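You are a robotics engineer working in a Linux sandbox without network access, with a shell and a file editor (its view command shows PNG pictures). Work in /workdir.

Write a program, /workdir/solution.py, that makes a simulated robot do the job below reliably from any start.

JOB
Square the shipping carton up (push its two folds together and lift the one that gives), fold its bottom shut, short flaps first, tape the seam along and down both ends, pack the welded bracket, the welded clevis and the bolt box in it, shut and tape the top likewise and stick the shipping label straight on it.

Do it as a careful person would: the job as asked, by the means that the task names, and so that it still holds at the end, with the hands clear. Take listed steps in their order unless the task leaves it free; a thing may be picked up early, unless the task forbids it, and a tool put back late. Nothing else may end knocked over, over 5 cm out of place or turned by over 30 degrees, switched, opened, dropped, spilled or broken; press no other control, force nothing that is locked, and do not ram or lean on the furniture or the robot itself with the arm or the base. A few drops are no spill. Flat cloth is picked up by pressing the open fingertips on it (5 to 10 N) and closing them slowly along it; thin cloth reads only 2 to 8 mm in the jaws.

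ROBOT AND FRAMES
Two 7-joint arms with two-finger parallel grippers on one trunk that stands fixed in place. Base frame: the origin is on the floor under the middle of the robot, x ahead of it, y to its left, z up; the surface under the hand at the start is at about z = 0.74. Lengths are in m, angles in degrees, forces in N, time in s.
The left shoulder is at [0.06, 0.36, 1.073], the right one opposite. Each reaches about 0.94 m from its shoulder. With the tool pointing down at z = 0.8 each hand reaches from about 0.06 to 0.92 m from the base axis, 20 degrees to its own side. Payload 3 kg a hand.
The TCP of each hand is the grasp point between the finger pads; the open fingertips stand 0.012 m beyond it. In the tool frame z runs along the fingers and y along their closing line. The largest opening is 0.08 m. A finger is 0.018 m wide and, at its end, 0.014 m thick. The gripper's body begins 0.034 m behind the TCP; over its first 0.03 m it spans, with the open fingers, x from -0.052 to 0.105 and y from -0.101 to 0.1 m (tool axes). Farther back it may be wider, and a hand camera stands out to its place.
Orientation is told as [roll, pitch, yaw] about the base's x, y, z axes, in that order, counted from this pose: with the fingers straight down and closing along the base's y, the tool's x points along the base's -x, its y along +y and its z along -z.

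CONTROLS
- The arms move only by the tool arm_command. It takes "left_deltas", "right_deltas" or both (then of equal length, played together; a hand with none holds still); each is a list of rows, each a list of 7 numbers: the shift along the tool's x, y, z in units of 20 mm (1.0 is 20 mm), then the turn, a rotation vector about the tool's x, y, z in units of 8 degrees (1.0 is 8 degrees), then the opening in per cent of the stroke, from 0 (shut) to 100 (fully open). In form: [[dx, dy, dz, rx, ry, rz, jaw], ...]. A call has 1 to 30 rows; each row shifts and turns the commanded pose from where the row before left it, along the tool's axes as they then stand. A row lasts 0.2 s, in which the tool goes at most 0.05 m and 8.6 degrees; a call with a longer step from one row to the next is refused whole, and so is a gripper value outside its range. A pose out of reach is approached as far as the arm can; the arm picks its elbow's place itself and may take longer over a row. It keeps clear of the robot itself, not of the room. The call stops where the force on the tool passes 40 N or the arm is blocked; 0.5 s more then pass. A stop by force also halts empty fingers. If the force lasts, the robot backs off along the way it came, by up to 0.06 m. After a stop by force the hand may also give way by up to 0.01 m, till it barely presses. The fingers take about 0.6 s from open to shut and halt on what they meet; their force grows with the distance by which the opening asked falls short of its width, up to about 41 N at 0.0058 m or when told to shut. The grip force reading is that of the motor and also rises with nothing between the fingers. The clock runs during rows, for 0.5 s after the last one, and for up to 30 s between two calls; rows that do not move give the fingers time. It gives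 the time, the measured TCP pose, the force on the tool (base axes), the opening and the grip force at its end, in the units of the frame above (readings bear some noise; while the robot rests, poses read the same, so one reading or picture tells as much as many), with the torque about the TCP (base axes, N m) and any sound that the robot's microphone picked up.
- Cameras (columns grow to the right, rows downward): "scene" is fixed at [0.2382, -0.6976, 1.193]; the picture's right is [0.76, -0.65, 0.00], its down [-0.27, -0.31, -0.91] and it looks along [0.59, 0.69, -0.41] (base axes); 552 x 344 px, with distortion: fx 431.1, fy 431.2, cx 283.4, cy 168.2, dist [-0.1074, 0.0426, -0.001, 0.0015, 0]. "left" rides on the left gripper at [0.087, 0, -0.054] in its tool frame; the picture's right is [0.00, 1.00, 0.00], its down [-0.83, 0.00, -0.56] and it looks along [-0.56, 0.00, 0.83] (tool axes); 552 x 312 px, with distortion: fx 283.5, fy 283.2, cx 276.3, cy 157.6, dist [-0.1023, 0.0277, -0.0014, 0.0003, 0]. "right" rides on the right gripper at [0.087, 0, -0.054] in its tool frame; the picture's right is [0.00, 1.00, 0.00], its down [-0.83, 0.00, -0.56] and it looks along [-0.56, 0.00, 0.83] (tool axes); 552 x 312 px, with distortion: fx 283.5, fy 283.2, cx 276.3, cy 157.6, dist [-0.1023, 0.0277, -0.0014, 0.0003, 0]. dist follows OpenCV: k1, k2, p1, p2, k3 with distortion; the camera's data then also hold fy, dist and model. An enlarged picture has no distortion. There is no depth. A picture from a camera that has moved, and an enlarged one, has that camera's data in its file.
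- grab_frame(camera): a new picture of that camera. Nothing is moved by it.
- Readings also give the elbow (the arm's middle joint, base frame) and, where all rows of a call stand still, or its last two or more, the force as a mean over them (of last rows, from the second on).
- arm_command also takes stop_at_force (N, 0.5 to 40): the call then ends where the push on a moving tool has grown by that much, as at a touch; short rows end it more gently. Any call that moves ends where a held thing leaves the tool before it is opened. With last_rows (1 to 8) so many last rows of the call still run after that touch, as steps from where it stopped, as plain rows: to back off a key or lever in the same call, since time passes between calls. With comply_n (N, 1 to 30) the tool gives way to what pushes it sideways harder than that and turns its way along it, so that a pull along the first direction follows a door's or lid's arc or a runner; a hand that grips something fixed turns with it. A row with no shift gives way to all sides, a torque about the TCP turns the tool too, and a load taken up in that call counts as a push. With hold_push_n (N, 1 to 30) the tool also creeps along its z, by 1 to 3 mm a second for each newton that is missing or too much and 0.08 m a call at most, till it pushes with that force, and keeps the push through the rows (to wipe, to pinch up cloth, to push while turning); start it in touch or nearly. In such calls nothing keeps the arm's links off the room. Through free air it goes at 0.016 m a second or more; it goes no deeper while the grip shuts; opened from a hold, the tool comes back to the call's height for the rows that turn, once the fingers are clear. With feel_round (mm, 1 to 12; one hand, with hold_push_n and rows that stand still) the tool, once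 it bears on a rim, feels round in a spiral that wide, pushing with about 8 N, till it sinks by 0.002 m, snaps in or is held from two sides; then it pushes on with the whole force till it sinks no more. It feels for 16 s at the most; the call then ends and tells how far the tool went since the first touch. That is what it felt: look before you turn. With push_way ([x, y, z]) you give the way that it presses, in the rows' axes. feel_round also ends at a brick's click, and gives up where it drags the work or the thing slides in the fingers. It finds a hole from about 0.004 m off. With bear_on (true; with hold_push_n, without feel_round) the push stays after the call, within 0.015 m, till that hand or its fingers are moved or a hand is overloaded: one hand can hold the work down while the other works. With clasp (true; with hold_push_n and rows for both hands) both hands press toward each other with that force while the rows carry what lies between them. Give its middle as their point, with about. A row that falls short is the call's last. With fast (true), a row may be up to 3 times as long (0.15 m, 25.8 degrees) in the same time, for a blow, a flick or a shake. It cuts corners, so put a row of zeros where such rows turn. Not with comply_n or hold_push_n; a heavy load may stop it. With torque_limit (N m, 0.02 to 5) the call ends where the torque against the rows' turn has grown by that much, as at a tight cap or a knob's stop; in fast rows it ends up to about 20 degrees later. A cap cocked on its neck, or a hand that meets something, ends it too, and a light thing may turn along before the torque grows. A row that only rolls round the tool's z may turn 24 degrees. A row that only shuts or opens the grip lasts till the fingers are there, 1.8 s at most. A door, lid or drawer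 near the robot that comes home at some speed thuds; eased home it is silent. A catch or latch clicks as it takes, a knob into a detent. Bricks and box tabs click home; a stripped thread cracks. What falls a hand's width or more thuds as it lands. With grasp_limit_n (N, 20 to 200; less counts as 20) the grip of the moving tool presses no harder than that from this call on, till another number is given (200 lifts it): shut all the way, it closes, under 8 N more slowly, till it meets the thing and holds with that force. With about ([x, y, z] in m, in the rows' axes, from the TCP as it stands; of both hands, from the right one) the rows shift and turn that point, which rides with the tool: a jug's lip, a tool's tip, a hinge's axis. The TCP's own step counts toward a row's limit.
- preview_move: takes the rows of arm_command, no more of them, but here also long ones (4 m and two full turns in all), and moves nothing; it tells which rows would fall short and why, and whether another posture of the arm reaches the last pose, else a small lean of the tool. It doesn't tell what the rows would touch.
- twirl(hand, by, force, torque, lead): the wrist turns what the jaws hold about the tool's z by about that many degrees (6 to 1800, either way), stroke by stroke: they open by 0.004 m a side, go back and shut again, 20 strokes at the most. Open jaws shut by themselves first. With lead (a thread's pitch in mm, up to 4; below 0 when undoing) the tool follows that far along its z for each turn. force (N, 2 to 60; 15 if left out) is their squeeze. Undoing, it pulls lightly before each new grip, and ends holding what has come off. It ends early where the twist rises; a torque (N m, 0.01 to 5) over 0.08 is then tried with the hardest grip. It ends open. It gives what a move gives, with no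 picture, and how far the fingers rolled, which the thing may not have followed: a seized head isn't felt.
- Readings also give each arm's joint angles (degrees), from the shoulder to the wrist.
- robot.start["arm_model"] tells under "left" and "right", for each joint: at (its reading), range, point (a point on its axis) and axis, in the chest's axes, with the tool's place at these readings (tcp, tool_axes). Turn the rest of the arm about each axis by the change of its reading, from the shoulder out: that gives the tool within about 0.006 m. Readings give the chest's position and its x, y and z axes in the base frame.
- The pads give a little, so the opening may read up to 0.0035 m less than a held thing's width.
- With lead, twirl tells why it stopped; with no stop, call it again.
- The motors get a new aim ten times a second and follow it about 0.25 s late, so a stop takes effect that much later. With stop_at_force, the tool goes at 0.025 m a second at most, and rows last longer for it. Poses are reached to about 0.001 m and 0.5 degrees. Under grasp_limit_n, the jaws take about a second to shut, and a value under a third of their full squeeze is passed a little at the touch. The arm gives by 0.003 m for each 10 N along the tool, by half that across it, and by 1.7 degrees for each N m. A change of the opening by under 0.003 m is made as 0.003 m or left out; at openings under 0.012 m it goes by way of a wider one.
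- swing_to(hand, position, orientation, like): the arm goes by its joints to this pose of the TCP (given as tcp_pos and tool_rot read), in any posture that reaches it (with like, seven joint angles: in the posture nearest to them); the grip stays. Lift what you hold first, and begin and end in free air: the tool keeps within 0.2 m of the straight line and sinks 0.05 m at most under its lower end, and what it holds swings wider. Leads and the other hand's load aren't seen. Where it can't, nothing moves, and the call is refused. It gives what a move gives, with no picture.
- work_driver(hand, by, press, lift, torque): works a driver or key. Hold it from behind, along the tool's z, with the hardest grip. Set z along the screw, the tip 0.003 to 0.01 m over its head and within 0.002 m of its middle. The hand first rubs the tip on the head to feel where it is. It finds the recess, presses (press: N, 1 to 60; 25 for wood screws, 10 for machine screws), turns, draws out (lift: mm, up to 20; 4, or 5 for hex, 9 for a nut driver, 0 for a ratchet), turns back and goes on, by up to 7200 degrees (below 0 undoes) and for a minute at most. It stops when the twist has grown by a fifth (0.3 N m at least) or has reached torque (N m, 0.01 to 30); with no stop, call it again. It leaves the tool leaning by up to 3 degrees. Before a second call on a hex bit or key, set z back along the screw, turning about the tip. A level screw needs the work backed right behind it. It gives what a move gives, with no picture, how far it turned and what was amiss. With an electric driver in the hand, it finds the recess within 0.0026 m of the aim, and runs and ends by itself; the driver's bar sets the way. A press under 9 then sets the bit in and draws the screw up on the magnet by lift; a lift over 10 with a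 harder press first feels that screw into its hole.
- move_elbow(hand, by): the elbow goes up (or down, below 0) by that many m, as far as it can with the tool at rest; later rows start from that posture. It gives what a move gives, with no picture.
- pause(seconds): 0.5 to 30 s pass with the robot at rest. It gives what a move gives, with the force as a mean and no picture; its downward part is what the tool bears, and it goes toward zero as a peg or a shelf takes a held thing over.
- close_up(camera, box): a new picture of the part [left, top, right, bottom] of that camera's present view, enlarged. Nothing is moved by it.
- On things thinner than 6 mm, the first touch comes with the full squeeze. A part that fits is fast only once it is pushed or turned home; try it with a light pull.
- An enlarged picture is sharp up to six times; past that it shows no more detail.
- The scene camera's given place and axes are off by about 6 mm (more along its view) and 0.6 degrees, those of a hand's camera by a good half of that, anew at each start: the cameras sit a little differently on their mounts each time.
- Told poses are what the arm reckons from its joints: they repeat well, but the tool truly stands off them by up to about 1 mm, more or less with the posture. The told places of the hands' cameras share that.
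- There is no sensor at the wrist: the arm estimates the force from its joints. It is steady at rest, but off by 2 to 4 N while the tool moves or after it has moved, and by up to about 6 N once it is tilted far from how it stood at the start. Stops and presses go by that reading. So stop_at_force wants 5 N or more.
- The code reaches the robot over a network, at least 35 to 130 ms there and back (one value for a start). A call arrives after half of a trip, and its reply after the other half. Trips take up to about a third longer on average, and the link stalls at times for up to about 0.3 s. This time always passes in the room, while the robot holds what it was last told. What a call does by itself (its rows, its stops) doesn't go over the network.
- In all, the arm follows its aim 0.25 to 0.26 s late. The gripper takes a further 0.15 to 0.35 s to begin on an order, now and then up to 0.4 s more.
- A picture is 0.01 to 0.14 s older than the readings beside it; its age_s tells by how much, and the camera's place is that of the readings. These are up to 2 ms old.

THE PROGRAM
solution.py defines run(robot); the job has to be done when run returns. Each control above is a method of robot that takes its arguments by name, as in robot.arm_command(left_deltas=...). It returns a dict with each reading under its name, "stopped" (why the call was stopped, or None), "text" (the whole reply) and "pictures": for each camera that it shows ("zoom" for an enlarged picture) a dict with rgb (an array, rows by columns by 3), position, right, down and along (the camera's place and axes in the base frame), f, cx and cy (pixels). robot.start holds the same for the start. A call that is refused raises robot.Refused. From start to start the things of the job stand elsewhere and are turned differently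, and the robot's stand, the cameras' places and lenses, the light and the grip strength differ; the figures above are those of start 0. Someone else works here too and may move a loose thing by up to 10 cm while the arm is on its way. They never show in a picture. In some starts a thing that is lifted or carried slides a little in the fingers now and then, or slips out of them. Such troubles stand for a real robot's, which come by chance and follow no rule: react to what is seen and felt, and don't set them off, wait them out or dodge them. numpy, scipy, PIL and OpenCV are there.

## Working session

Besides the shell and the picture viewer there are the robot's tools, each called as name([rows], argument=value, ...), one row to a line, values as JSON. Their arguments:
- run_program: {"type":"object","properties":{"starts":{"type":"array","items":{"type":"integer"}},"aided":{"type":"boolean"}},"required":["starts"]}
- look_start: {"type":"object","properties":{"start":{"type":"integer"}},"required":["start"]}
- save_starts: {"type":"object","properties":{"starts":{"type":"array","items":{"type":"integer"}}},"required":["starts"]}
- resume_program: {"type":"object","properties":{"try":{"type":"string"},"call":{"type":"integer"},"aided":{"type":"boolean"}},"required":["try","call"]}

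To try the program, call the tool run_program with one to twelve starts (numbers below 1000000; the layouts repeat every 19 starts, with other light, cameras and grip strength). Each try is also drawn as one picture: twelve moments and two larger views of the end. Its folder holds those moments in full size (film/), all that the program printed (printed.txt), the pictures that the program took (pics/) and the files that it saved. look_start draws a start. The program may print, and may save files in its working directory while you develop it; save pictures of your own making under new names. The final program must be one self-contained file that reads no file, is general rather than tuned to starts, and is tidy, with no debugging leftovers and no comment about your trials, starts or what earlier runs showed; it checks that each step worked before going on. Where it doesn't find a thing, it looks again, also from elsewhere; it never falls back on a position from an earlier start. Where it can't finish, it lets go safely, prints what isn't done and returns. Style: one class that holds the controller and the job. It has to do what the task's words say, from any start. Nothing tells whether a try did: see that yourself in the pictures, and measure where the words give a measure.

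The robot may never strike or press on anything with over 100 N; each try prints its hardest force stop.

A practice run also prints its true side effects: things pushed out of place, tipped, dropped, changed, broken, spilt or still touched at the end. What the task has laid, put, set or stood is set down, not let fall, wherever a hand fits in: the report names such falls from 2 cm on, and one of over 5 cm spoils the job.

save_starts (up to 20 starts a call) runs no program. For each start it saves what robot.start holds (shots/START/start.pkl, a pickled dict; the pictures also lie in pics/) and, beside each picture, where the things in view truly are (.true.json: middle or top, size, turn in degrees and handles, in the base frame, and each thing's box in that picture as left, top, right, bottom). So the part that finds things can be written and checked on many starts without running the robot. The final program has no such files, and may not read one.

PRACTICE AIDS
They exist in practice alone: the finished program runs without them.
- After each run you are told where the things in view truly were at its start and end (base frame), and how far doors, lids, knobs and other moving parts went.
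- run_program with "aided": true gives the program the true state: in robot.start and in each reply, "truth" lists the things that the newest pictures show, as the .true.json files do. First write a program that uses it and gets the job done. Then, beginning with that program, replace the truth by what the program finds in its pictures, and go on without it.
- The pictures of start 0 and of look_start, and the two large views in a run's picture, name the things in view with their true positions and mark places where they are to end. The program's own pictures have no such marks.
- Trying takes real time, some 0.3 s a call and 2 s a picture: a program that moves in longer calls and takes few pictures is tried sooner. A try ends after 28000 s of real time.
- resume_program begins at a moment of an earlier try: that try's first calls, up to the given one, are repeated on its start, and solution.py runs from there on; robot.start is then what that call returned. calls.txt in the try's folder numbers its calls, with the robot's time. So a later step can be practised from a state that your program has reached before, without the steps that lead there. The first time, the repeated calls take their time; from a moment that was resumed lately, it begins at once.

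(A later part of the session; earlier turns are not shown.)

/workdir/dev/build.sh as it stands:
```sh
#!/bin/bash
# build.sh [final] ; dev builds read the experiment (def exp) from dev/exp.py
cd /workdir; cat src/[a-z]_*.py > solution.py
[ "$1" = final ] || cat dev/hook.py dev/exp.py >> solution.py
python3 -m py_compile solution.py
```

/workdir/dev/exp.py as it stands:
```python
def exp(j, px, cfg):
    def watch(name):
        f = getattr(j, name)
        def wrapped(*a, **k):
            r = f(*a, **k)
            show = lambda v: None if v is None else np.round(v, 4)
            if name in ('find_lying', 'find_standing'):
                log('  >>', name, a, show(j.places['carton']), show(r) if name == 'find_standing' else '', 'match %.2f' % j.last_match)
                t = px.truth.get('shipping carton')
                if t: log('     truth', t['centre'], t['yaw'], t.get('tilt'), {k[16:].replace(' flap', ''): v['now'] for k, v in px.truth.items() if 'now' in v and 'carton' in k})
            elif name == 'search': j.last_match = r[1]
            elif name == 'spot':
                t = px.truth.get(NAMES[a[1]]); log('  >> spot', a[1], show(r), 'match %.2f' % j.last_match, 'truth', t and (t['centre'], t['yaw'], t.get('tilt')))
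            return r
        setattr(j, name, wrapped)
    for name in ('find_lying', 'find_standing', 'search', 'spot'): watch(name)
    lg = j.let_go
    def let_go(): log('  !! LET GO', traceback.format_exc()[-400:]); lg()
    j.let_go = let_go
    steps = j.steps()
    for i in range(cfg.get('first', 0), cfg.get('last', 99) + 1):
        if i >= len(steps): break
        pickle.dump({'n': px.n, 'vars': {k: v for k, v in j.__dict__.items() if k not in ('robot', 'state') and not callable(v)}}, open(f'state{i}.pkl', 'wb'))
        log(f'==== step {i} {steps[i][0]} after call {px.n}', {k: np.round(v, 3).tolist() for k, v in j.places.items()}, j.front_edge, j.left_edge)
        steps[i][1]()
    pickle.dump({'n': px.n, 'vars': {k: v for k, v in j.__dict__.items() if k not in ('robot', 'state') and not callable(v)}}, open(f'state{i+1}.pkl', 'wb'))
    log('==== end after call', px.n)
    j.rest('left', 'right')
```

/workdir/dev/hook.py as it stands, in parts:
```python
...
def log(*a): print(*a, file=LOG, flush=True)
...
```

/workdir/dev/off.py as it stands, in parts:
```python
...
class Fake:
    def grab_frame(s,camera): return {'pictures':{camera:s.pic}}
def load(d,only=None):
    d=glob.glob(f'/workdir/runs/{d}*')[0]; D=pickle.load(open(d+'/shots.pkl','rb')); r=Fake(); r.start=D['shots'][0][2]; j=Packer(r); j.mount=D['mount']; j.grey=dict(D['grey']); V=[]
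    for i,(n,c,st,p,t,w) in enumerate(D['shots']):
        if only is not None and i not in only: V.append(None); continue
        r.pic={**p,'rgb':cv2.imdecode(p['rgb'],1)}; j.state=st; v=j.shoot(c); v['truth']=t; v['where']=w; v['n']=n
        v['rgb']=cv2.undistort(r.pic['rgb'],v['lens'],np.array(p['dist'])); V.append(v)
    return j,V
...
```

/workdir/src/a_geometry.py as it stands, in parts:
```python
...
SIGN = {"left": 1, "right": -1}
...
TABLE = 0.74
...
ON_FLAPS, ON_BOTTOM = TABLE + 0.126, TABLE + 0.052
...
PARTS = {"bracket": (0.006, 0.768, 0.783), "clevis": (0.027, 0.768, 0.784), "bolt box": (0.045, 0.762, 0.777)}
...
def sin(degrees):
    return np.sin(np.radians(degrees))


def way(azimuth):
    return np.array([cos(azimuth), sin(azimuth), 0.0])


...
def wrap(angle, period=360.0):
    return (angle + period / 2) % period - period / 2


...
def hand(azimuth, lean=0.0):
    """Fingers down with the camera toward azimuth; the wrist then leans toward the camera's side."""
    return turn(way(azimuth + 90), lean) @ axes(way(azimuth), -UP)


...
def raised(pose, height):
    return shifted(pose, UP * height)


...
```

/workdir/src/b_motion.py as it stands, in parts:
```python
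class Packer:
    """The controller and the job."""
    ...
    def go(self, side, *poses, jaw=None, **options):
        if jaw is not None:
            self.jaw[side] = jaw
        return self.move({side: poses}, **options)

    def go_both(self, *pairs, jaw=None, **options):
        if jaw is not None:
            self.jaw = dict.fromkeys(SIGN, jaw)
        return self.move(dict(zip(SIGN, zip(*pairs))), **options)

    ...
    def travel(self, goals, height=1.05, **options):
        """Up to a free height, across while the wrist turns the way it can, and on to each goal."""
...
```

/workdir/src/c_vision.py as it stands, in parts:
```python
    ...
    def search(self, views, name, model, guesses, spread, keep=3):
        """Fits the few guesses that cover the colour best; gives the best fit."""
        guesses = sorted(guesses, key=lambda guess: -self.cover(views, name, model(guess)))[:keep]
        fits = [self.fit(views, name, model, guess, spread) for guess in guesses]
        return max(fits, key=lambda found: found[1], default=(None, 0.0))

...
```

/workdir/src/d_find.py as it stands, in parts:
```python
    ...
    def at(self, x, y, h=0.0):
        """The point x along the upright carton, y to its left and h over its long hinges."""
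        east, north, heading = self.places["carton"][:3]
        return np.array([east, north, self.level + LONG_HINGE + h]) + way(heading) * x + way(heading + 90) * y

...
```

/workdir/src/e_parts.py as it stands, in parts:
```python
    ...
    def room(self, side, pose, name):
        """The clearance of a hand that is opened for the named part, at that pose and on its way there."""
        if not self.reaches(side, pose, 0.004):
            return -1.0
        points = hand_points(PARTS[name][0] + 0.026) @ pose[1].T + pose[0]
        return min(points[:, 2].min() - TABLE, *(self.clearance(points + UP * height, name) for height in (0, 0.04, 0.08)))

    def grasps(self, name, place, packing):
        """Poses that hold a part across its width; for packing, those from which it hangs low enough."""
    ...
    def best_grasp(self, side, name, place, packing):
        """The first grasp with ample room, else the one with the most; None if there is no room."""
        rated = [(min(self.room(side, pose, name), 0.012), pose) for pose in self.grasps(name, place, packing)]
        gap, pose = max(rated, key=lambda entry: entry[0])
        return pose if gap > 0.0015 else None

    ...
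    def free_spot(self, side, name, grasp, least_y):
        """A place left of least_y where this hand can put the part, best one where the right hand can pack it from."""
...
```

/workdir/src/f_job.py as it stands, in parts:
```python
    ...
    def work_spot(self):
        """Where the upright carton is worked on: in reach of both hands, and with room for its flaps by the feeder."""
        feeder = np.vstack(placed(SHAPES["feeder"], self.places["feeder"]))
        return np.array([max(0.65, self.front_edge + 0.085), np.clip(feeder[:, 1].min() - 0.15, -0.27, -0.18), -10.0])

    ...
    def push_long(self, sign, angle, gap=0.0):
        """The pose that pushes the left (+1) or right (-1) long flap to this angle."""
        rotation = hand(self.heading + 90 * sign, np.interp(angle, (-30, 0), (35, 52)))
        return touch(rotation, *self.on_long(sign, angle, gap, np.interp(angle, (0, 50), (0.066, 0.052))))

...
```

```bash
cd /workdir; cat >> dev/off.py <<'E'
def state(d,i):
    d=glob.glob(f'/workdir/runs/{d}*')[0]; j=Packer.__new__(Packer); j.__dict__.update(pickle.load(open(f'{d}/state{i}.pkl','rb'))['vars']); return j
E
cat > /tmp/t1.py <<'E'
exec(open('/workdir/dev/off.py').read())
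j=state('049_start31',1); n='bolt box'
for side in SIGN:
    print([round(j.room(side,g,n),3) for g in j.grasps(n,j.places[n],False)])
    g=j.best_grasp(side,n,j.places[n],False)
    t=time.time(); print(g and j.free_spot(side,n,g,.1),time.time()-t)
E
python3 /tmp/t1.py; grep -A12 "==== step 1" runs/049_start31/log.txt | cut -c1-200; for s in 43 36; do grep -v "pic[0-9]" runs/049_start$s/log.txt | grep ">>\|lay_out\|!!\|truth" | cut -c1-150; done
```

```text
[-1.0, -1.0, -1.0, -1.0, np.float64(-0.004), -1.0, np.float64(-0.002), -1.0, -1.0, np.float64(-0.004), -1.0, np.float64(-0.002), np.float64(-0.009), -1.0, np.float64(-0.005), -1.0]
None 3.337860107421875e-06
[-1.0, -1.0, -1.0, -1.0, np.float64(-0.004), -1.0, np.float64(-0.002), -1.0, -1.0, -1.0, -1.0, -1.0, np.float64(-0.009), -1.0, np.float64(-0.005), -1.0]
None 3.337860107421875e-06
==== step 1 square the carton up after call 6 {'carton': [0.779, -0.3, -90.095, 1.987], 'gun': [0.793, -0.605, 9.891], 'feeder': [0.87, -0.01, 0.084], 'bracket': [0.703, -0.078, 0.306], 'clevis': [0.7
  !! LET GO  "solution.py", line 714, in repeat
    action()
    ~~~~~~^^
  File "solution.py", line 705, in <lambda>
    self.repeat(lambda: self.relay(name, least_y), lambda: self.find(name, "left")[1] > least_y - 0.02)
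                        ~~~~~~~~~~^^^^^^^^^^^^^^^
  File "solution.py", line 699, in relay
    raise RuntimeError(f"no hand can move the {name}")
RuntimeError: no hand can move the bolt box

#7 11 let_go/grip L 737,19,1018 F0,-0,-1 w80.1 q12,41,20,70,-7,66,-50
#8 12 let_go/grip R 809,-483,1009 F1,1,-0 w80.1 q-15,43,10,65,-11,71,-114
  >> spot gun [ 0.7492 -0.7027 32.8861] match 0.88 truth ([0.749, -0.703, 0.769], 33.0, 0)
  >> spot feeder [  0.852   -0.0857 -16.601 ] match 0.88 truth ([0.877, -0.094, 0.777], -106.0, 0)
  >> spot bracket [  0.6865  -0.1133 176.8593] match 0.96 truth ([0.687, -0.113, 0.759], -3.0, 0)
  >> spot clevis None match 0.18 truth ([0.78, 0.083, 0.759], 149.0, 0)
  >> spot clevis None match 0.29 truth ([0.78, 0.083, 0.759], 149.0, 0)
  >> spot clevis [  0.7806   0.0834 148.5346] match 1.00 truth ([0.78, 0.083, 0.759], 149.0, 0)
  >> spot clevis [  0.7807   0.0825 148.6755] match 1.00 truth ([0.78, 0.083, 0.759], 149.0, 0)
  >> spot bolt box [  0.7177  -0.0141 122.0201] match 0.99 truth ([0.718, -0.015, 0.756], 123.0, 0)
  >> spot bolt box [  0.7182  -0.0159 122.761 ] match 1.00 truth ([0.718, -0.015, 0.756], 123.0, 0)
#23 39 repeat/relay L 574,240,777 F1,-1,-0 w44.6 q17,28,-3,130,4,21,30 !! stopped in row 1 (left hand): the force on the tool changed by as much as wa
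  >> spot bolt box [ 0.573   0.2387 19.7726] match 1.00 truth ([0.573, 0.24, 0.756], -160.0, 0)
  >> spot bracket [ 0.6854 -0.1141 -3.271 ] match 1.00 truth ([0.687, -0.113, 0.759], -3.0, 0)
  >> spot bracket [ 0.5735  0.12   20.1943] match 1.00 truth ([0.574, 0.121, 0.759], 20.0, 0)
  >> find_lying () [  0.7346  -0.3956 -72.9358   2.3849]  match 1.00
     truth [0.713, -0.323, 0.742] -73.0 0 {'right wall': 2.0, 'back wall': 178.0, 'right bottom': -0.0, 'back bottom': 0.0, 'right top': -0.0, 'back t
#44 77 lay_out/rest L 500,420,1070 F1,0,2 w31.9 q-8,-18,0,138,-0,59,-8
#45 81 lay_out/travel R 734,-396,779 F-4,1,-0 w80.0 q6,46,-10,96,11,39,-27
#46 83 square_up/lay_out R 734,-396,764 F-7,1,10 w80.0 q5,48,-9,95,11,38,-27
#47 88 square_up/lay_out R 601,-313,764 F3,-2,11 w80.0 q19,33,-12,126,16,22,-4
#48 89 square_up/lay_out R 596,-311,809 F-2,0,-1 w80.0 q20,26,-14,129,13,27,-2
  >> find_lying () [  0.6066  -0.3177 -88.1359   2.4382]  match 0.99
     truth [0.604, -0.242, 0.742] -88.0 0 {'left top': 0.0, 'right top': -0.0, 'left wall': 2.0, 'front top': 0.0, 'back top': 0.0, 'right wall': 2.0,
  >> find_lying () [  0.605   -0.2611 -88.2605  80.6309]  match 1.00
     truth [0.605, -0.248, 0.742] -88.0 0 {'left wall': 80.4, 'right wall': 80.4, 'left top': 0.0, 'right top': -0.0, 'left bottom': 0.0, 'back wall':
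  >> find_standing (0, 0) [  0.6022  -0.2463 -89.579   89.0394] [ 2.8864  2.4743  2.31   -1.4998] match 0.80
     truth [0.526, -0.246, 0.862] -90.0 88 {'right bottom': -0.0, 'left bottom': 0.0, 'back bottom': 0.0, 'front bottom': 0.1, 'right wall': 89.3, 'le
  >> find_standing (58, 0) [  0.6014  -0.246  -89.4053  88.0919] [61.0953  0.7367 59.8229 -3.3585] match 0.84
     truth [0.525, -0.245, 0.862] -89.0 88 {'left bottom': 54.4, 'right bottom': 58.3, 'back bottom': -1.5, 'front bottom': -1.5, 'right wall': 87.9, 
  >> find_standing (58, 0) [ 0.6475 -0.2716 -9.909  88.1689] [58.1112 -1.8059 56.3603  0.1452] match 0.95
     truth [0.632, -0.346, 0.866] -10.0 90 {'front bottom': 0.1, 'back bottom': -1.4, 'right bottom': 58.0, 'left bottom': 54.1, 'back wall': 91.9, 'r
#118 219 fold_bottom/shut_longs R 632,-367,993 F-2,-1,5 w80.0 q-1,15,-15,118,62,71,-129 !! stopped in row 6 (right hand): the force on the tool passed
  >> spot gun [ 0.7392 -0.6436 26.1499] match 0.98 truth ([0.738, -0.644, 0.769], 26.0, 0)
  >> spot feeder [ 0.8716 -0.0422  3.1612] match 0.82 truth ([0.896, -0.04, 0.777], -87.0, 0)
  >> spot bracket [  0.8284   0.1588 144.7215] match 1.00 truth ([0.828, 0.159, 0.759], 144.0, 0)
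  >> spot clevis [0.7024 0.0409 1.5872] match 1.00 truth ([0.702, 0.04, 0.759], 2.0, 0)
  >> spot bolt box [  0.6131  -0.0379 109.9124] match 0.91 truth ([0.612, -0.038, 0.756], 111.0, 0)
  >> spot clevis [0.7017 0.0406 1.8771] match 1.00 truth ([0.702, 0.04, 0.759], 2.0, 0)
  >> spot clevis [ 0.5793  0.1919 19.8164] match 1.00 truth ([0.579, 0.192, 0.759], 20.0, 0)
  >> spot bolt box [  0.6132  -0.0377 110.316 ] match 1.00 truth ([0.612, -0.038, 0.756], 111.0, 0)
#27 52 repeat/relay L 679,252,780 F2,1,4 w43.9 q20,40,-10,108,12,33,22 !! stopped in row 1 (left hand): the force on the tool changed by as much as wa
  >> spot bolt box [ 0.679   0.2522 19.4859] match 1.00 truth ([0.679, 0.252, 0.756], -160.0, 0)
  >> find_lying () [  0.7134  -0.2882 -54.0703   1.9475]  match 0.99
     truth [0.669, -0.227, 0.742] -54.0 0 {'right bottom': -0.0, 'back bottom': 0.0, 'right wall': 2.0, 'back wall': 178.0, 'left top': 0.0, 'right to
#36 69 lay_out/travel R 714,-289,778 F-1,-0,0 w80.1 q6,43,-0,101,0,36,-30
#37 71 square_up/lay_out R 714,-289,764 F-5,-2,13 w79.9 q6,45,-0,100,0,35,-30
#38 74 square_up/lay_out R 612,-289,764 F4,-1,11 w80.1 q16,34,-8,124,10,22,4
#39 75 square_up/lay_out R 608,-289,808 F-0,0,-1 w80.1 q17,27,-9,126,9,27,5
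  >> find_lying () [  0.618   -0.2891 -84.226    2.4675]  match 0.99
     truth [0.61, -0.214, 0.742] -84.0 0 {'right wall': 2.0, 'back wall': 178.0, 'right top': -0.0, 'back top': 0.0, 'right bottom': 0.0, 'back bottom
#50 98 lay_out/travel R 619,-289,778 F-1,-1,1 w80.1 q22,33,-14,122,18,26,-11
#51 100 square_up/lay_out R 619,-288,764 F-6,-2,15 w80.1 q22,35,-13,122,18,24,-11
#52 103 square_up/lay_out R 623,-288,764 F-2,-3,13 w80.1 q23,36,-14,121,19,25,-6
#53 104 square_up/lay_out R 620,-288,809 F-1,-1,-2 w80.1 q25,29,-17,123,17,30,-4
  >> find_lying () [  0.6175  -0.2885 -85.0433   2.4609]  match 0.99
     truth [0.611, -0.213, 0.742] -85.0 0 {'right wall': 2.0, 'back wall': 178.0, 'right top': -0.0, 'back top': 0.0, 'right bottom': 0.0, 'back botto
  >> find_lying () [  0.6125  -0.2311 -85.0041  80.4779]  match 0.99
  >> find_standing (0, 0) [  0.6125  -0.2459 -90.3368  90.0955] [-0.0212  0.4165 -0.078   0.377 ] match 0.94
     truth [0.535, -0.245, 0.866] -90.0 90 {'left bottom': 0.0, 'right bottom': 0.0, 'front bottom': 0.1, 'back bottom': 0.0, 'left wall': 89.9, 'righ
  >> find_standing (58, 0) [  0.6121  -0.2463 -90.279   88.0146] [58.6313 -0.9103 59.7326 -1.2961] match 0.92
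     truth [0.534, -0.243, 0.866] -90.0 90 {'left bottom': 57.7, 'right bottom': 59.8, 'front bottom': -1.5, 'back bottom': -1.5, 'left wall': 87.8, '
  >> find_standing (58, 0) [ 0.6512 -0.2532 -9.8292 86.9117] [57.126  -1.5138 57.6112 -0.222 ] match 0.95
     truth [0.634, -0.328, 0.866] -10.0 90 {'front bottom': -0.2, 'back bottom': -1.4, 'left bottom': 57.6, 'right bottom': 59.7, 'back wall': 93.1, '
#122 232 fold_bottom/shut_longs R 635,-356,1007 F-1,0,6 w80.1 q10,14,-25,117,63,74,-128 !! stopped in row 12 (right hand): the force on the tool passe
```

```bash
cd /workdir; cat > dev/ed.py <<'E'
"""from ed import R ; R(file_letter, old, new)"""
import glob
def R(letter,old,new,count=1):
    p=glob.glob(f'/workdir/src/{letter}_*.py')[0]; s=open(p).read()
    assert s.count(old)>=1,('missing',old[:60]); assert count!=1 or s.count(old)==1,('many',old[:60])
    open(p,'w').write(s.replace(old,new))
def F(letter,name,new):
    """replaces the whole method/function"""
    import re
    p=glob.glob(f'/workdir/src/{letter}_*.py')[0]; s=open(p).read()
    m=re.search(r'^( *)def '+name+r'\(',s,re.M); ind=m.group(1)
    e=re.search(r'\n\n+(?='+ind+r'\S|\S|\Z)',s[m.start():]); end=m.start()+e.start() if e else len(s)
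    open(p,'w').write(s[:m.start()]+new.strip('\n')+s[end:])
E
cat > dev/cfg.sh <<'E'
#!/bin/bash
# cfg.sh first last [rundir] : writes cfg, builds, prints the call to resume from
cd /workdir
if [ -n "$3" ]; then d=$(ls -d runs/$3* | head -1); echo "{\"first\":$1,\"last\":$2,\"state\":\"/workdir/$d/state$1.pkl\"}" > out/cfg.json; python3 -c "import pickle;print('$d call',pickle.load(open('$d/state$1.pkl','rb'))['n'])"; else echo "{\"first\":$1,\"last\":$2}" > out/cfg.json; fi
dev/build.sh
E
cat > dev/lg.sh <<'E'
#!/bin/bash
# lg.sh rundir [from-pattern] : log without pictures and joint angles
d=$(ls -d /workdir/runs/$1* | head -1); sed -n "/${2:-.}/,\$p" $d/log.txt | grep -v "^#[0-9]* pic\|^  File\|^    [a-z~]\|^  *[~^]" | sed 's/ q[-0-9,]*//g' | cut -c1-${W:-190}
E
chmod +x dev/*.sh; cd dev; python3 - <<'E'
from ed import *
R('f','''np.interp(angle, (0, 50), (0.066, 0.052))))

    def crease_both''','''np.interp(angle, (0, 4, 30), (0.071, 0.066, 0.051))))

    def crease_both''')
R('f','''np.arange(start, 28.5, 4)])
        self.shift''','''np.arange(start, 31, 2)])
        self.shift''')
R('f','''self.push_long(-1, start, 0.008), step=0.025)
        self.go("right", *[self.push_long(-1, angle) for angle in np.arange(start, 28.5, 4)])
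        self.go_both(*[(self.push_long(1, angle), self.push_long(-1, angle)) for angle in range(33, 94, 5)])''','''self.push_long(-1, start, 0.025), step=0.025)
        self.go("right", *[self.push_long(-1, angle) for angle in np.arange(start, 31, 2)], step=0.008)
        self.go_both(*[(self.push_long(1, angle), self.push_long(-1, angle)) for angle in range(33, 94, 5)])''')
R('f','''        end = np.array([x + 0.008, max(self.work_spot()[1], -0.245), ON_FLAPS - 0.0005])
''','''        ahead = self.front_edge + 0.105
        end = np.array([ahead, max(self.work_spot()[1], 0.26 - np.sqrt(0.765 ** 2 - (ahead - 0.08) ** 2)), ON_FLAPS - 0.0005])
''')
R('f','np.array([x, end[1], -90.0, 90.0])','np.array([ahead - 0.007, end[1], -90.0, 90.0])')
R('f','abs(miss[2]) < 5:','abs(miss[2]) < 7:')
R('f','''            poses = [(np.array([*(place[:2] + miss[:2] * share), TABLE + 0.018]), hand(place[2] + miss[2] * share + 270))
                     for share in np.linspace(0, 1.12, 12)]
''','''            # The card only turns with the fingertips while it slides, so a short way is given a bow.
            bow = np.array([0.0, np.clip(abs(miss[2]) * 0.003 - np.hypot(*miss[:2]) / 2, 0.0, 0.05)])
            poses = [(np.array([*(place[:2] + miss[:2] * 1.07 * share + bow * sin(180 * share)), TABLE + 0.018]),
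                      hand(place[2] + miss[2] * 1.15 * share + 270)) for share in np.linspace(0, 1, 12)]
''')
F('e','grasps','''
    def grasps(self, name, place, packing):
        """Poses that hold a part across its width, the plainest first; for packing, those from which it hangs low enough."""
        _, deep, shallow = PARTS[name]
        if not packing:
            slide = 0.006 if name == "clevis" else 0.02
            ways = [(lean, height, aside, askew) for askew in (0, 12, -12) for aside in (0, slide, -slide)
                    for lean in (0, 20, -20, 35) for height in (deep, shallow - abs(lean) / 3000)]
        else:
            ways = [(30, 0.778, 0.025, 0), (-30, 0.778, -0.025, 0)] if name == "bolt box" else [(0, shallow, 0, 0)]
        return [(np.array([place[0], place[1], height]) + way(azimuth) * aside, hand(azimuth + askew, lean))
                for lean, height, aside, askew in ways for azimuth in 180 + wrap(place[2], 180) + np.array([0, 180])]
''')
F('e','best_grasp','''
    def best_grasp(self, side, name, place, packing):
        """The first grasp with ample room, else the one with the most; None if there is no room."""
        best, most = None, 0.0015
        for pose in self.grasps(name, place, packing):
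            gap = self.room(side, pose, name)
            if gap > most:
                best, most = pose, gap
            if gap > 0.009:
                break
        return best
''')
E
cd ..; python3 /tmp/t1.py | cut -c1-200 | grep -v "^\[-1"; dev/cfg.sh 2 8 049_start57
```

```text
((array([0.6378, 0.3068, 0.7703]), array([[-0.883 , -0.342 , -0.3214],
       [-0.3214,  0.9397, -0.117 ],
       [ 0.342 ,  0.    , -0.9397]])), array([ 0.619,  0.3  , 20.   ])) 0.12080693244934082
((array([0.619 , 0.24  , 0.7703]), array([[-0.883 , -0.342 ,  0.3214],
       [-0.3214,  0.9397,  0.117 ],
       [-0.342 , -0.    , -0.9397]])), array([ 0.619,  0.24 , 32.   ])) 0.07405948638916016
runs/049_start57 call 79
```

resume_program(try="049_start57", call=79, aided=true)

```text
start 57: the program ran to its end; ended at 210 s after 28 calls; force stops 1, the hardest at 41 N; side effects: dp carton back bottom is still touched; dp carton front bottom is still touched; picture: runs/050_start57/film.png
truly, at the start (base frame, m): shipping carton middle [0.73, -0.075, 0.742], turned -90.0 degrees; welded bracket middle [0.712, 0.127, 0.759], turned -101.0 degrees; shipping carton inside top [0.685, -0.075, 0.818], turned -90.0 degrees; welded clevis middle [0.706, 0.284, 0.759], turned 32.0 degrees; bolt box middle [0.587, 0.106, 0.756], turned 147.0 degrees; shipping label middle [0.82, 0.14, 0.815], turned -90.0 degrees; shipping carton back bottom flap middle [0.641, -0.225, 0.751], turned to 0.0 degrees (shut 90.0, open 0.0); shipping carton front bottom flap middle [0.641, -0.075, 0.742], turned to 0.0 degrees (shut 90.0, open 0.0); shipping carton right bottom flap middle [0.645, -0.26, 0.744], turned to -0.0 degrees (shut 90.0, open 0.0); shipping carton left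 bottom flap middle [0.645, -0.04, 0.748], turned to 0.0 degrees (shut 90.0, open 0.0); shipping carton back wall middle [0.73, -0.225, 0.751], turned to 178.0 degrees (shut 90.0, open 0.0); shipping carton right wall middle [0.73, -0.26, 0.744], turned to 2.0 degrees (shut 90.0, open 0.0); shipping carton left wall middle [0.73, -0.04, 0.748], turned to 2.0 degrees (shut 90.0, open 0.0); shipping carton back top flap middle [0.819, -0.225, 0.751], turned to 0.0 degrees (shut 90.0, open 0.0); shipping carton front top flap middle [0.819, -0.075, 0.742], turned to 0.0 degrees (shut 90.0, open 0.0); shipping carton left top flap middle [0.815, -0.04, 0.748], turned to 0.0 degrees (shut 90.0, open 0.0)
truly, at the end (base frame, m): shipping carton middle [0.637, -0.261, 0.866], turned -11.0 degrees; welded bracket middle [0.578, 0.45, 0.759], turned -160.0 degrees; welded clevis middle [0.706, 0.284, 0.759], turned 32.0 degrees; bolt box middle [0.58, 0.271, 0.756], turned -160.0 degrees; shipping label middle [0.82, 0.14, 0.815], turned -90.0 degrees; shipping carton back bottom flap middle [0.665, -0.113, 0.955], turned to 5.5 degrees (shut 90.0, open 0.0); shipping carton front bottom flap middle [0.638, -0.257, 0.955], turned to 5.4 degrees (shut 90.0, open 0.0); shipping carton back wall middle [0.665, -0.11, 0.866], turned to 90.1 degrees (shut 90.0, open 0.0); shipping carton left bottom flap middle [0.574, -0.171, 0.931], turned to 61.5 degrees (shut 90.0, open 0.0); shipping carton right bottom flap middle [0.728, -0.199, 0.931], turned to 62.0 degrees (shut 90.0, open 0.0); shipping carton left wall middle [0.541, -0.164, 0.866], turned to 89.9 degrees (shut 90.0, open 0.0); shipping carton back top flap middle [0.665, -0.11, 0.778], turned to 0.9 degrees (shut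 90.0, open 0.0); shipping carton front top flap middle [0.637, -0.261, 0.778], turned to -0.7 degrees (shut 90.0, open 0.0); shipping carton left top flap middle [0.541, -0.164, 0.782], turned to 0.0 degrees (shut 90.0, open 0.0); red tape gun middle [0.744, -0.456, 0.769], turned 10.0 degrees; label feeder middle [0.846, 0.14, 0.777], turned -90.0 degrees
truly, parts that move: shipping carton back bottom flap turns from 90 (shut) to 0 (open) degrees: 0 at the start, -0.8 to 22.2 on the way, 5.5 at the end; shipping carton front bottom flap turns from 90 (shut) to 0 (open) degrees: 0 at the start, -2.5 to 5.4 on the way, 5.4 at the end; shipping carton right bottom flap turns from 90 (shut) to 0 (open) degrees: -0 at the start, -0 to 118.4 on the way, 62 at the end; shipping carton left bottom flap turns from 90 (shut) to 0 (open) degrees: 0 at the start, 0 to 118 on the way, 61.5 at the end; shipping carton back wall turns from 90 (shut) to 0 (open) degrees: 178 at the start, 45 to 178 on the way, 90.1 at the end; shipping carton right wall turns from 90 (shut) to 0 (open) degrees: 2 at the start, 2 to 135 on the way, 89.9 at the end; shipping carton left wall turns from 90 (shut) to 0 (open) degrees: 2 at the start, 2 to 135 on the way, 89.9 at the end; shipping carton back top flap turns from 90 (shut) to 0 (open) degrees: 0 at the start, -1.4 to 2.3 on the way, 0.9 at the end
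RuntimeError: stopped in row 18 (right hand): the force on the tool passed its limit at 41 N (the re
```

```bash
cd /workdir; python3 - <<'E'
p='dev/exp.py'; s=open(p).read()
s=s.replace("    steps = j.steps()\n",'''    def T(tag, *names, cam='scene', pic=False, at=None, size=.3):
        r = px.r.grab_frame(camera=cam); px.n += 1; tr = {t['name']: t for t in r.get('truth', [])}; t = tr.get('shipping carton')
        log('  T', tag, t and (t['centre'], t['yaw'], t.get('tilt')), {k[16:].replace(' flap', ''): v['now'] for k, v in tr.items() if 'now' in v and any(n in k for n in names)}, [(k, v['centre'], v.get('yaw'), v.get('tilt')) for k, v in tr.items() if 'now' not in v and 'centre' in v and any(n in k for n in names)], 'L', j.state['left_force'], 'R', j.state['right_force'])
        p = r['pictures'][cam]
        if at is not None:
            v = np.column_stack([p['right'], p['down'], p['along']]).T @ (at - p['position']); x = v[:2] / v[2]; x = x * (1 - .1 * x @ x); u, w = p['f'] * x[0] + p['cx'], p['f'] * x[1] + p['cy']; hw = p['f'] * size / v[2] / 2; H = p['rgb'].shape[0]; hh = hw * H / 552
            p = px.r.close_up(camera=cam, box=[int(max(0, u - hw)), int(max(0, w - hh)), int(min(552, u + hw)), int(min(H, w + hh))])['pictures']['zoom']; px.n += 1
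        if pic or at is not None: cv2.imwrite(f'v_{tag}.png', p['rgb'][..., ::-1])
    j.T = T
    if cfg.get('code'):
        exec(open(cfg['code']).read(), {**globals(), 'j': j, 'self': j, 'px': px, 'T': T}); return
    steps = j.steps()
''')
open(p,'w').write(s)
E
cat > dev/code.sh <<'E'
#!/bin/bash
# code.sh stateN rundir <<code
cd /workdir; cat > out/code.py; d=$(ls -d runs/$2* | head -1); echo "{\"code\":\"/workdir/out/code.py\",\"state\":\"/workdir/$d/state$1.pkl\"}" > out/cfg.json; python3 -c "import pickle;print('$d call',pickle.load(open('$d/state$1.pkl','rb'))['n'])"; dev/build.sh
E
chmod +x dev/code.sh; cat dev/v.sh dev/sheet.py; dev/lg.sh 050 "find_standing (58" | tail -12
dev/code.sh 2 049_start57 <<'E'
self.places['carton']=np.array([0.649,-0.1805,-9.93,87.0]); px.n=100
between = hand(self.heading - 90); start=0
self.jaw = dict.fromkeys(SIGN, 100)
self.travel({"left": raised(self.push_long(1, start, 0.03), 0.1), "right": (self.at(0, -0.04, 0.13), between)})
self.go_both((self.push_long(1, start, 0.01), (self.at(0, -0.04, 0.06), between)), step=0.02)
self.go("right", (self.at(0, -0.04, -0.008), between), step=0.008); T('a','bottom',at=self.at(0,0,.03),size=.4)
for a in range(0,31,6):
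    self.go("left", *[self.push_long(1, angle) for angle in (a-4,a-2,a)]); log(self.aim['left'][0]-self.pose('left')[0]); T('b%02d'%a,'bottom')
T('c','bottom',at=self.at(0,0,.03),size=.4); T('cl',cam='left',pic=True); T('cr',cam='right',pic=True)
E
```

```text
#!/bin/bash
# contact sheet of v_*.png of the newest run
d=${RUN:-$(ls -d /workdir/runs/*/ | sort | tail -1)}; cd $d; cut -c1-${W:-300} log.txt | tail -${N:-60}
python3 /workdir/dev/sheet.py /workdir/out/a.png ${1:-3} ${2:-1} $(ls v_*.png | sort)
import sys
from PIL import Image, ImageDraw
def sheet(files,out,cols=3,scale=1.0,labels=None):
    ims=[Image.open(f).convert('RGB') for f in files]
    w=max(i.width for i in ims); h=max(i.height for i in ims)
    w2,h2=int(w*scale),int(h*scale)
    rows=(len(ims)+cols-1)//cols
    S=Image.new('RGB',(w2*cols,h2*rows))
    for k,i in enumerate(ims):
        s=min(w2/i.width,h2/i.height)
        i=i.resize((int(i.width*s),int(i.height*s)),Image.LANCZOS)
        d=ImageDraw.Draw(i); t=labels[k] if labels else '/'.join(files[k].split('/')[-3:])
        d.rectangle([0,0,6*len(t)+4,12],fill=(0,0,0)); d.text((2,0),t,fill=(255,255,0))
        S.paste(i,((k%cols)*w2,(k//cols)*h2))
    S.save(out)
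if __name__=='__main__':
    sheet(sys.argv[4:],sys.argv[1],int(sys.argv[2]),float(sys.argv[3]))
  >> find_standing (58, 0) [ 0.6491 -0.1807 -9.8785 86.8289] [57.37   -0.791  56.9646 -0.0921] match 0.93
     truth [0.632, -0.255, 0.866] -10.0 90 {'front bottom': -0.1, 'back bottom': -0.4, 'right bottom': 59.3, 'left bottom': 59.6, 'back wall': 93.0, 'right wall': 87.0, 'left wall': 87.0, 'f
#101 193 shut_longs/travel L 669,-58,1088 F0,-1,-1 w79.5 R 640,-221,1048 F-1,0,1 w80.0
#102 195 fold_bottom/shut_longs L 665,-78,988 F1,0,0 w79.5 R 641,-221,977 F0,-1,1 w80.0
#103 197 fold_bottom/shut_longs R 641,-221,911 F1,1,5 w80.0
#104 201 fold_bottom/shut_longs L 661,-111,967 F0,6,6 w79.5
#105 203 fold_bottom/shut_longs R 641,-221,1039 F0,-0,-1 w80.0
#106 206 fold_bottom/shut_longs R 627,-298,988 F1,-0,-0 w80.0
#107 210 fold_bottom/shut_longs R 636,-272,977 F0,-3,-0 w80.0 !! stopped in row 18 (right hand): the force on the tool passed its limit at 41 N (the readings are from after the stop); the co
Traceback (most recent call last):
RuntimeError: stopped in row 18 (right hand): the force on the tool passed its limit at 41 N (the readings are from after the stop); the commanded pose is now the measured one

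runs/049_start57 call 79
```

resume_program(try="049_start57", call=100, aided=true)

```text
start 57: the program ran to its end; ended at 193 s after 1 calls; force stops 0; side effects: none; picture: runs/051_start57/film.png
truly, at the start (base frame, m): shipping carton middle [0.73, -0.075, 0.742], turned -90.0 degrees; welded bracket middle [0.712, 0.127, 0.759], turned -101.0 degrees; shipping carton inside top [0.685, -0.075, 0.818], turned -90.0 degrees; welded clevis middle [0.706, 0.284, 0.759], turned 32.0 degrees; bolt box middle [0.587, 0.106, 0.756], turned 147.0 degrees; shipping label middle [0.82, 0.14, 0.815], turned -90.0 degrees; shipping carton back bottom flap middle [0.641, -0.225, 0.751], turned to 0.0 degrees (shut 90.0, open 0.0); shipping carton front bottom flap middle [0.641, -0.075, 0.742], turned to 0.0 degrees (shut 90.0, open 0.0); shipping carton right bottom flap middle [0.645, -0.26, 0.744], turned to -0.0 degrees (shut 90.0, open 0.0); shipping carton left bottom flap middle [0.645, -0.04, 0.748], turned to 0.0 degrees (shut 90.0, open 0.0); shipping carton back wall middle [0.73, -0.225, 0.751], turned to 178.0 degrees (shut 90.0, open 0.0); shipping carton right wall middle [0.73, -0.26, 0.744], turned to 2.0 degrees (shut 90.0, open 0.0); shipping carton left wall middle [0.73, -0.04, 0.748], turned to 2.0 degrees (shut 90.0, open 0.0); shipping carton back top flap middle [0.819, -0.225, 0.751], turned to 0.0 degrees (shut 90.0, open 0.0); shipping carton front top flap middle [0.819, -0.075, 0.742], turned to 0.0 degrees (shut 90.0, open 0.0); shipping carton left top flap middle [0.815, -0.04, 0.748], turned to 0.0 degrees (shut 90.0, open 0.0)
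truly, at the end (base frame, m): shipping carton middle [0.632, -0.255, 0.866], turned -10.0 degrees; welded bracket middle [0.578, 0.45, 0.759], turned -160.0 degrees; shipping carton inside top [0.645, -0.18, 0.911], turned -10.0 degrees; welded clevis middle [0.706, 0.284, 0.759], turned 32.0 degrees; bolt box middle [0.58, 0.271, 0.756], turned -160.0 degrees; shipping label middle [0.82, 0.14, 0.815], turned -90.0 degrees; shipping carton front bottom flap middle [0.632, -0.255, 0.955], turned to -0.1 degrees (shut 90.0, open 0.0); shipping carton right bottom flap middle [0.727, -0.192, 0.932], turned to 59.9 degrees (shut 90.0, open 0.0); shipping carton back bottom flap middle [0.666, -0.105, 0.955], turned to -0.5 degrees (shut 90.0, open 0.0); shipping carton left bottom flap middle [0.571, -0.168, 0.932], turned to 59.7 degrees (shut 90.0, open 0.0); shipping carton right wall middle [0.759, -0.2, 0.866], turned to 87.0 degrees (shut 90.0, open 0.0); shipping carton back wall middle [0.666, -0.105, 0.866], turned to 93.0 degrees (shut 90.0, open 0.0); shipping carton left wall middle [0.539, -0.161, 0.866], turned to 87.0 degrees (shut 90.0, open 0.0); shipping carton front top flap middle [0.632, -0.255, 0.778], turned to 0.4 degrees (shut 90.0, open 0.0); shipping carton back top flap middle [0.666, -0.106, 0.778], turned to 0.6 degrees (shut 90.0, open 0.0); shipping carton left top flap middle [0.539, -0.161, 0.782], turned to 0.0 degrees (shut 90.0, open 0.0)
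truly, parts that move: shipping carton back bottom flap turns from 90 (shut) to 0 (open) degrees: 0 at the start, -0.5 to 0 on the way, -0.5 at the end; shipping carton front bottom flap turns from 90 (shut) to 0 (open) degrees: 0 at the start, -1.9 to 0.1 on the way, -0.1 at the end; shipping carton right bottom flap turns from 90 (shut) to 0 (open) degrees: -0 at the start, -0 to 118.1 on the way, 59.9 at the end; shipping carton left bottom flap turns from 90 (shut) to 0 (open) degrees: 0 at the start, 0 to 117.3 on the way, 59.7 at the end; shipping carton back wall turns from 90 (shut) to 0 (open) degrees: 178 at the start, 90 to 178 on the way, 93 at the end; shipping carton right wall turns from 90 (shut) to 0 (open) degrees: 2 at the start, 2 to 90 on the way, 87 at the end; shipping carton left wall turns from 90 (shut) to 0 (open) degrees: 2 at the start, 2 to 90 on the way, 87 at the end; shipping carton back top flap turns from 90 (shut) to 0 (open) degrees: 0 at the start, 0 to 1.5 on the way, 0.6 at the end
RuntimeError: a pose is out of reach
```

```bash
cd /workdir; sed -i "s|        exec(open(cfg\['code'\])|        j.aim = {s: j.pose(s) if np.linalg.norm(j.pose(s)[0] - j.aim[s][0]) > .012 else j.aim[s] for s in SIGN}\n        exec(open(cfg['code'])|" dev/exp.py; dev/build.sh
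```

```text
(no output)
```

resume_program(try="049_start57", call=100, aided=true)

```text
start 57: the program ran to its end; ended at 206 s after 21 calls; force stops 0; side effects: dp carton left bottom is still touched; dp carton back bottom is still touched; dp carton right bottom is still touched; dp carton front bottom is still touched; picture: runs/052_start57/film.png
truly, at the start (base frame, m): shipping carton middle [0.73, -0.075, 0.742], turned -90.0 degrees; welded bracket middle [0.712, 0.127, 0.759], turned -101.0 degrees; shipping carton inside top [0.685, -0.075, 0.818], turned -90.0 degrees; welded clevis middle [0.706, 0.284, 0.759], turned 32.0 degrees; bolt box middle [0.587, 0.106, 0.756], turned 147.0 degrees; shipping label middle [0.82, 0.14, 0.815], turned -90.0 degrees; shipping carton back bottom flap middle [0.641, -0.225, 0.751], turned to 0.0 degrees (shut 90.0, open 0.0); shipping carton front bottom flap middle [0.641, -0.075, 0.742], turned to 0.0 degrees (shut 90.0, open 0.0); shipping carton right bottom flap middle [0.645, -0.26, 0.744], turned to -0.0 degrees (shut 90.0, open 0.0); shipping carton left bottom flap middle [0.645, -0.04, 0.748], turned to 0.0 degrees (shut 90.0, open 0.0); shipping carton back wall middle [0.73, -0.225, 0.751], turned to 178.0 degrees (shut 90.0, open 0.0); shipping carton right wall middle [0.73, -0.26, 0.744], turned to 2.0 degrees (shut 90.0, open 0.0); shipping carton left wall middle [0.73, -0.04, 0.748], turned to 2.0 degrees (shut 90.0, open 0.0); shipping carton back top flap middle [0.819, -0.225, 0.751], turned to 0.0 degrees (shut 90.0, open 0.0); shipping carton front top flap middle [0.819, -0.075, 0.742], turned to 0.0 degrees (shut 90.0, open 0.0); shipping carton left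 top flap middle [0.815, -0.04, 0.748], turned to 0.0 degrees (shut 90.0, open 0.0)
truly, at the end (base frame, m): shipping carton middle [0.626, -0.258, 0.866], turned -10.0 degrees; welded bracket middle [0.578, 0.45, 0.759], turned -160.0 degrees; welded clevis middle [0.706, 0.284, 0.759], turned 32.0 degrees; bolt box middle [0.58, 0.271, 0.756], turned -160.0 degrees; shipping label middle [0.82, 0.14, 0.815], turned -90.0 degrees; shipping carton back bottom flap middle [0.657, -0.122, 0.952], turned to 23.0 degrees (shut 90.0, open 0.0); shipping carton front bottom flap middle [0.626, -0.258, 0.955], turned to -0.9 degrees (shut 90.0, open 0.0); shipping carton left bottom flap middle [0.569, -0.171, 0.903], turned to 105.2 degrees (shut 90.0, open 0.0); shipping carton back wall middle [0.66, -0.108, 0.866], turned to 92.6 degrees (shut 90.0, open 0.0); shipping carton left wall middle [0.533, -0.163, 0.866], turned to 87.4 degrees (shut 90.0, open 0.0); shipping carton front top flap middle [0.626, -0.256, 0.778], turned to 2.3 degrees (shut 90.0, open 0.0); shipping carton left top flap middle [0.533, -0.163, 0.781], turned to 0.0 degrees (shut 90.0, open 0.0); red tape gun middle [0.744, -0.456, 0.769], turned 10.0 degrees; label feeder middle [0.846, 0.14, 0.777], turned -90.0 degrees
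truly, parts that move: shipping carton back bottom flap turns from 90 (shut) to 0 (open) degrees: 0 at the start, -1 to 23 on the way, 23 at the end; shipping carton front bottom flap turns from 90 (shut) to 0 (open) degrees: 0 at the start, -1 to 0 on the way, -0.9 at the end; shipping carton right bottom flap turns from 90 (shut) to 0 (open) degrees: -0 at the start, -0 to 109.5 on the way, 109.5 at the end; shipping carton left bottom flap turns from 90 (shut) to 0 (open) degrees: 0 at the start, 0 to 105.2 on the way, 105.2 at the end; shipping carton back wall turns from 90 (shut) to 0 (open) degrees: 178 at the start, 92.6 to 178 on the way, 92.6 at the end; shipping carton right wall turns from 90 (shut) to 0 (open) degrees: 2 at the start, 2 to 87.4 on the way, 87.4 at the end; shipping carton left wall turns from 90 (shut) to 0 (open) degrees: 2 at the start, 2 to 87.4 on the way, 87.4 at the end; shipping carton back top flap turns from 90 (shut) to 0 (open) degrees: 0 at the start, -0.6 to 0.8 on the way, -0.6 at the end
```

```bash
cd /workdir; W=230 dev/v.sh 2 1.4
```

```text
#101 193 _run_code/travel L 670,-58,1088 F0,-1,-1 w79.5 q-12,38,50,88,28,52,-88 R 642,-219,1047 F-1,0,1 w80.0 q22,10,-9,109,2,61,-68
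#102 195 _run_module_as_main/_run_code L 666,-78,987 F0,0,0 w79.5 q-9,46,48,91,27,42,-94 R 642,-219,977 F1,-1,1 w80.0 q22,15,-9,114,3,52,-68
#103 197 _run_module_as_main/_run_code R 643,-219,910 F2,1,5 w80.0 q21,21,-8,116,4,43,-69
  T a ([0.627, -0.255, 0.866], -10.0, 90) {'back bottom': -1.0, 'front bottom': -1.0, 'right bottom': 108.7, 'left bottom': 104.7} [] L [0.3, 0.0, 0.4] R [2.0, 0.6, 5.4]
#106 199 _run_module_as_main/_run_code L 665,-88,988 F0,0,-0 w79.5 q-8,46,48,90,26,42,-93
[ 0.0005 -0.0005  0.0002]
  T b00 ([0.626, -0.255, 0.866], -10.0, 90) {'back bottom': -0.8, 'front bottom': -1.0, 'right bottom': 109.1, 'left bottom': 105.0} [] L [0.1, 0.2, -0.1] R [2.5, 0.2, 4.3]
#108 200 _run_module_as_main/_run_code L 664,-94,981 F1,2,-1 w79.5 q-7,47,47,89,26,42,-93
[ 0.0001 -0.001   0.0006]
  T b06 ([0.626, -0.256, 0.866], -10.0, 90) {'back bottom': 4.5, 'front bottom': -1.0, 'right bottom': 109.2, 'left bottom': 105.0} [] L [0.7, 2.4, -0.6] R [1.8, -1.8, 4.9]
#110 201 _run_module_as_main/_run_code L 664,-99,978 F-1,4,0 w79.8 q-6,48,47,89,26,41,-93
[-0.0009 -0.0024 -0.0005]
  T b12 ([0.626, -0.256, 0.866], -10.0, 90) {'back bottom': 8.6, 'front bottom': -1.0, 'right bottom': 109.2, 'left bottom': 105.0} [] L [-0.9, 4.2, 0.5] R [1.7, -2.5, 4.6]
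#112 203 _run_module_as_main/_run_code L 663,-103,974 F0,5,3 w79.5 q-5,49,47,88,26,41,-93
[-0.001  -0.0029 -0.0015]
  T b18 ([0.626, -0.257, 0.866], -10.0, 90) {'back bottom': 12.9, 'front bottom': -1.0, 'right bottom': 109.3, 'left bottom': 105.1} [] L [0.1, 5.4, 2.7] R [1.5, -3.5, 4.5]
#114 204 _run_module_as_main/_run_code L 662,-108,970 F0,7,6 w79.5 q-5,49,47,88,26,40,-93
[-0.0009 -0.0028 -0.0023]
  T b24 ([0.626, -0.257, 0.866], -10.0, 90) {'back bottom': 17.8, 'front bottom': -1.0, 'right bottom': 109.4, 'left bottom': 105.2} [] L [0.2, 6.8, 6.2] R [1.1, -4.1, 4.3]
#116 205 _run_module_as_main/_run_code L 662,-112,966 F1,5,6 w79.5 q-4,50,47,88,26,40,-93
[-0.0015 -0.0027 -0.0028]
  T b30 ([0.626, -0.258, 0.866], -10.0, 90) {'back bottom': 23.0, 'front bottom': -0.9, 'right bottom': 109.5, 'left bottom': 105.2} [] L [0.8, 4.7, 5.5] R [1.2, -3.9, 4.1]
  T c ([0.626, -0.258, 0.866], -10.0, 90) {'back bottom': 23.0, 'front bottom': -0.9, 'right bottom': 109.5, 'left bottom': 105.2} [] L [0.8, 4.7, 5.5] R [1.2, -3.9, 4.1]
  T cl ([0.626, -0.258, 0.866], -10.0, 90) {} [] L [0.8, 4.7, 5.5] R [1.2, -3.9, 4.1]
  T cr ([0.626, -0.258, 0.866], -10.0, 90) {} [] L [0.8, 4.7, 5.5] R [1.2, -3.9, 4.1]
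```

View /workdir/out/a.png

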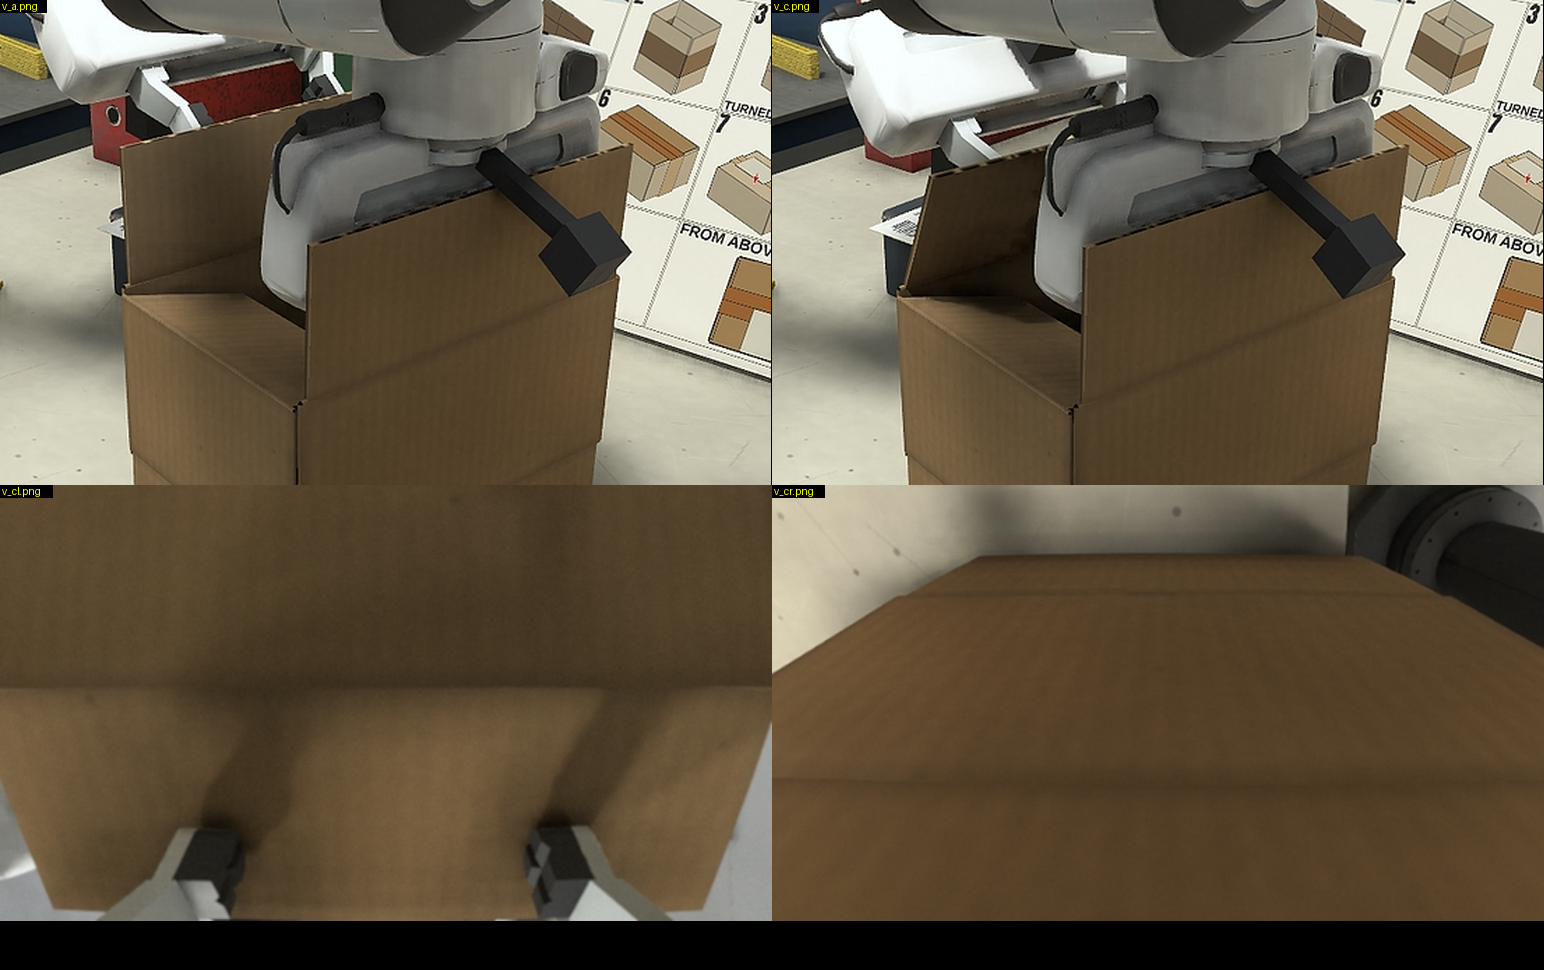

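```bash
cd /workdir/dev; python3 - <<'E'
from ed import *
R('f','np.arange(start, 31, 2)','np.arange(start, 41, 4)',2)
R('f','range(33, 94, 5)','range(43, 94, 5)')
R('f','(0, 4, 30), (0.071, 0.066, 0.051)','(0, 40), (0.069, 0.052)')
E
cd ..; dev/cfg.sh 2 8 049_start57
```

```text
runs/049_start57 call 79
```

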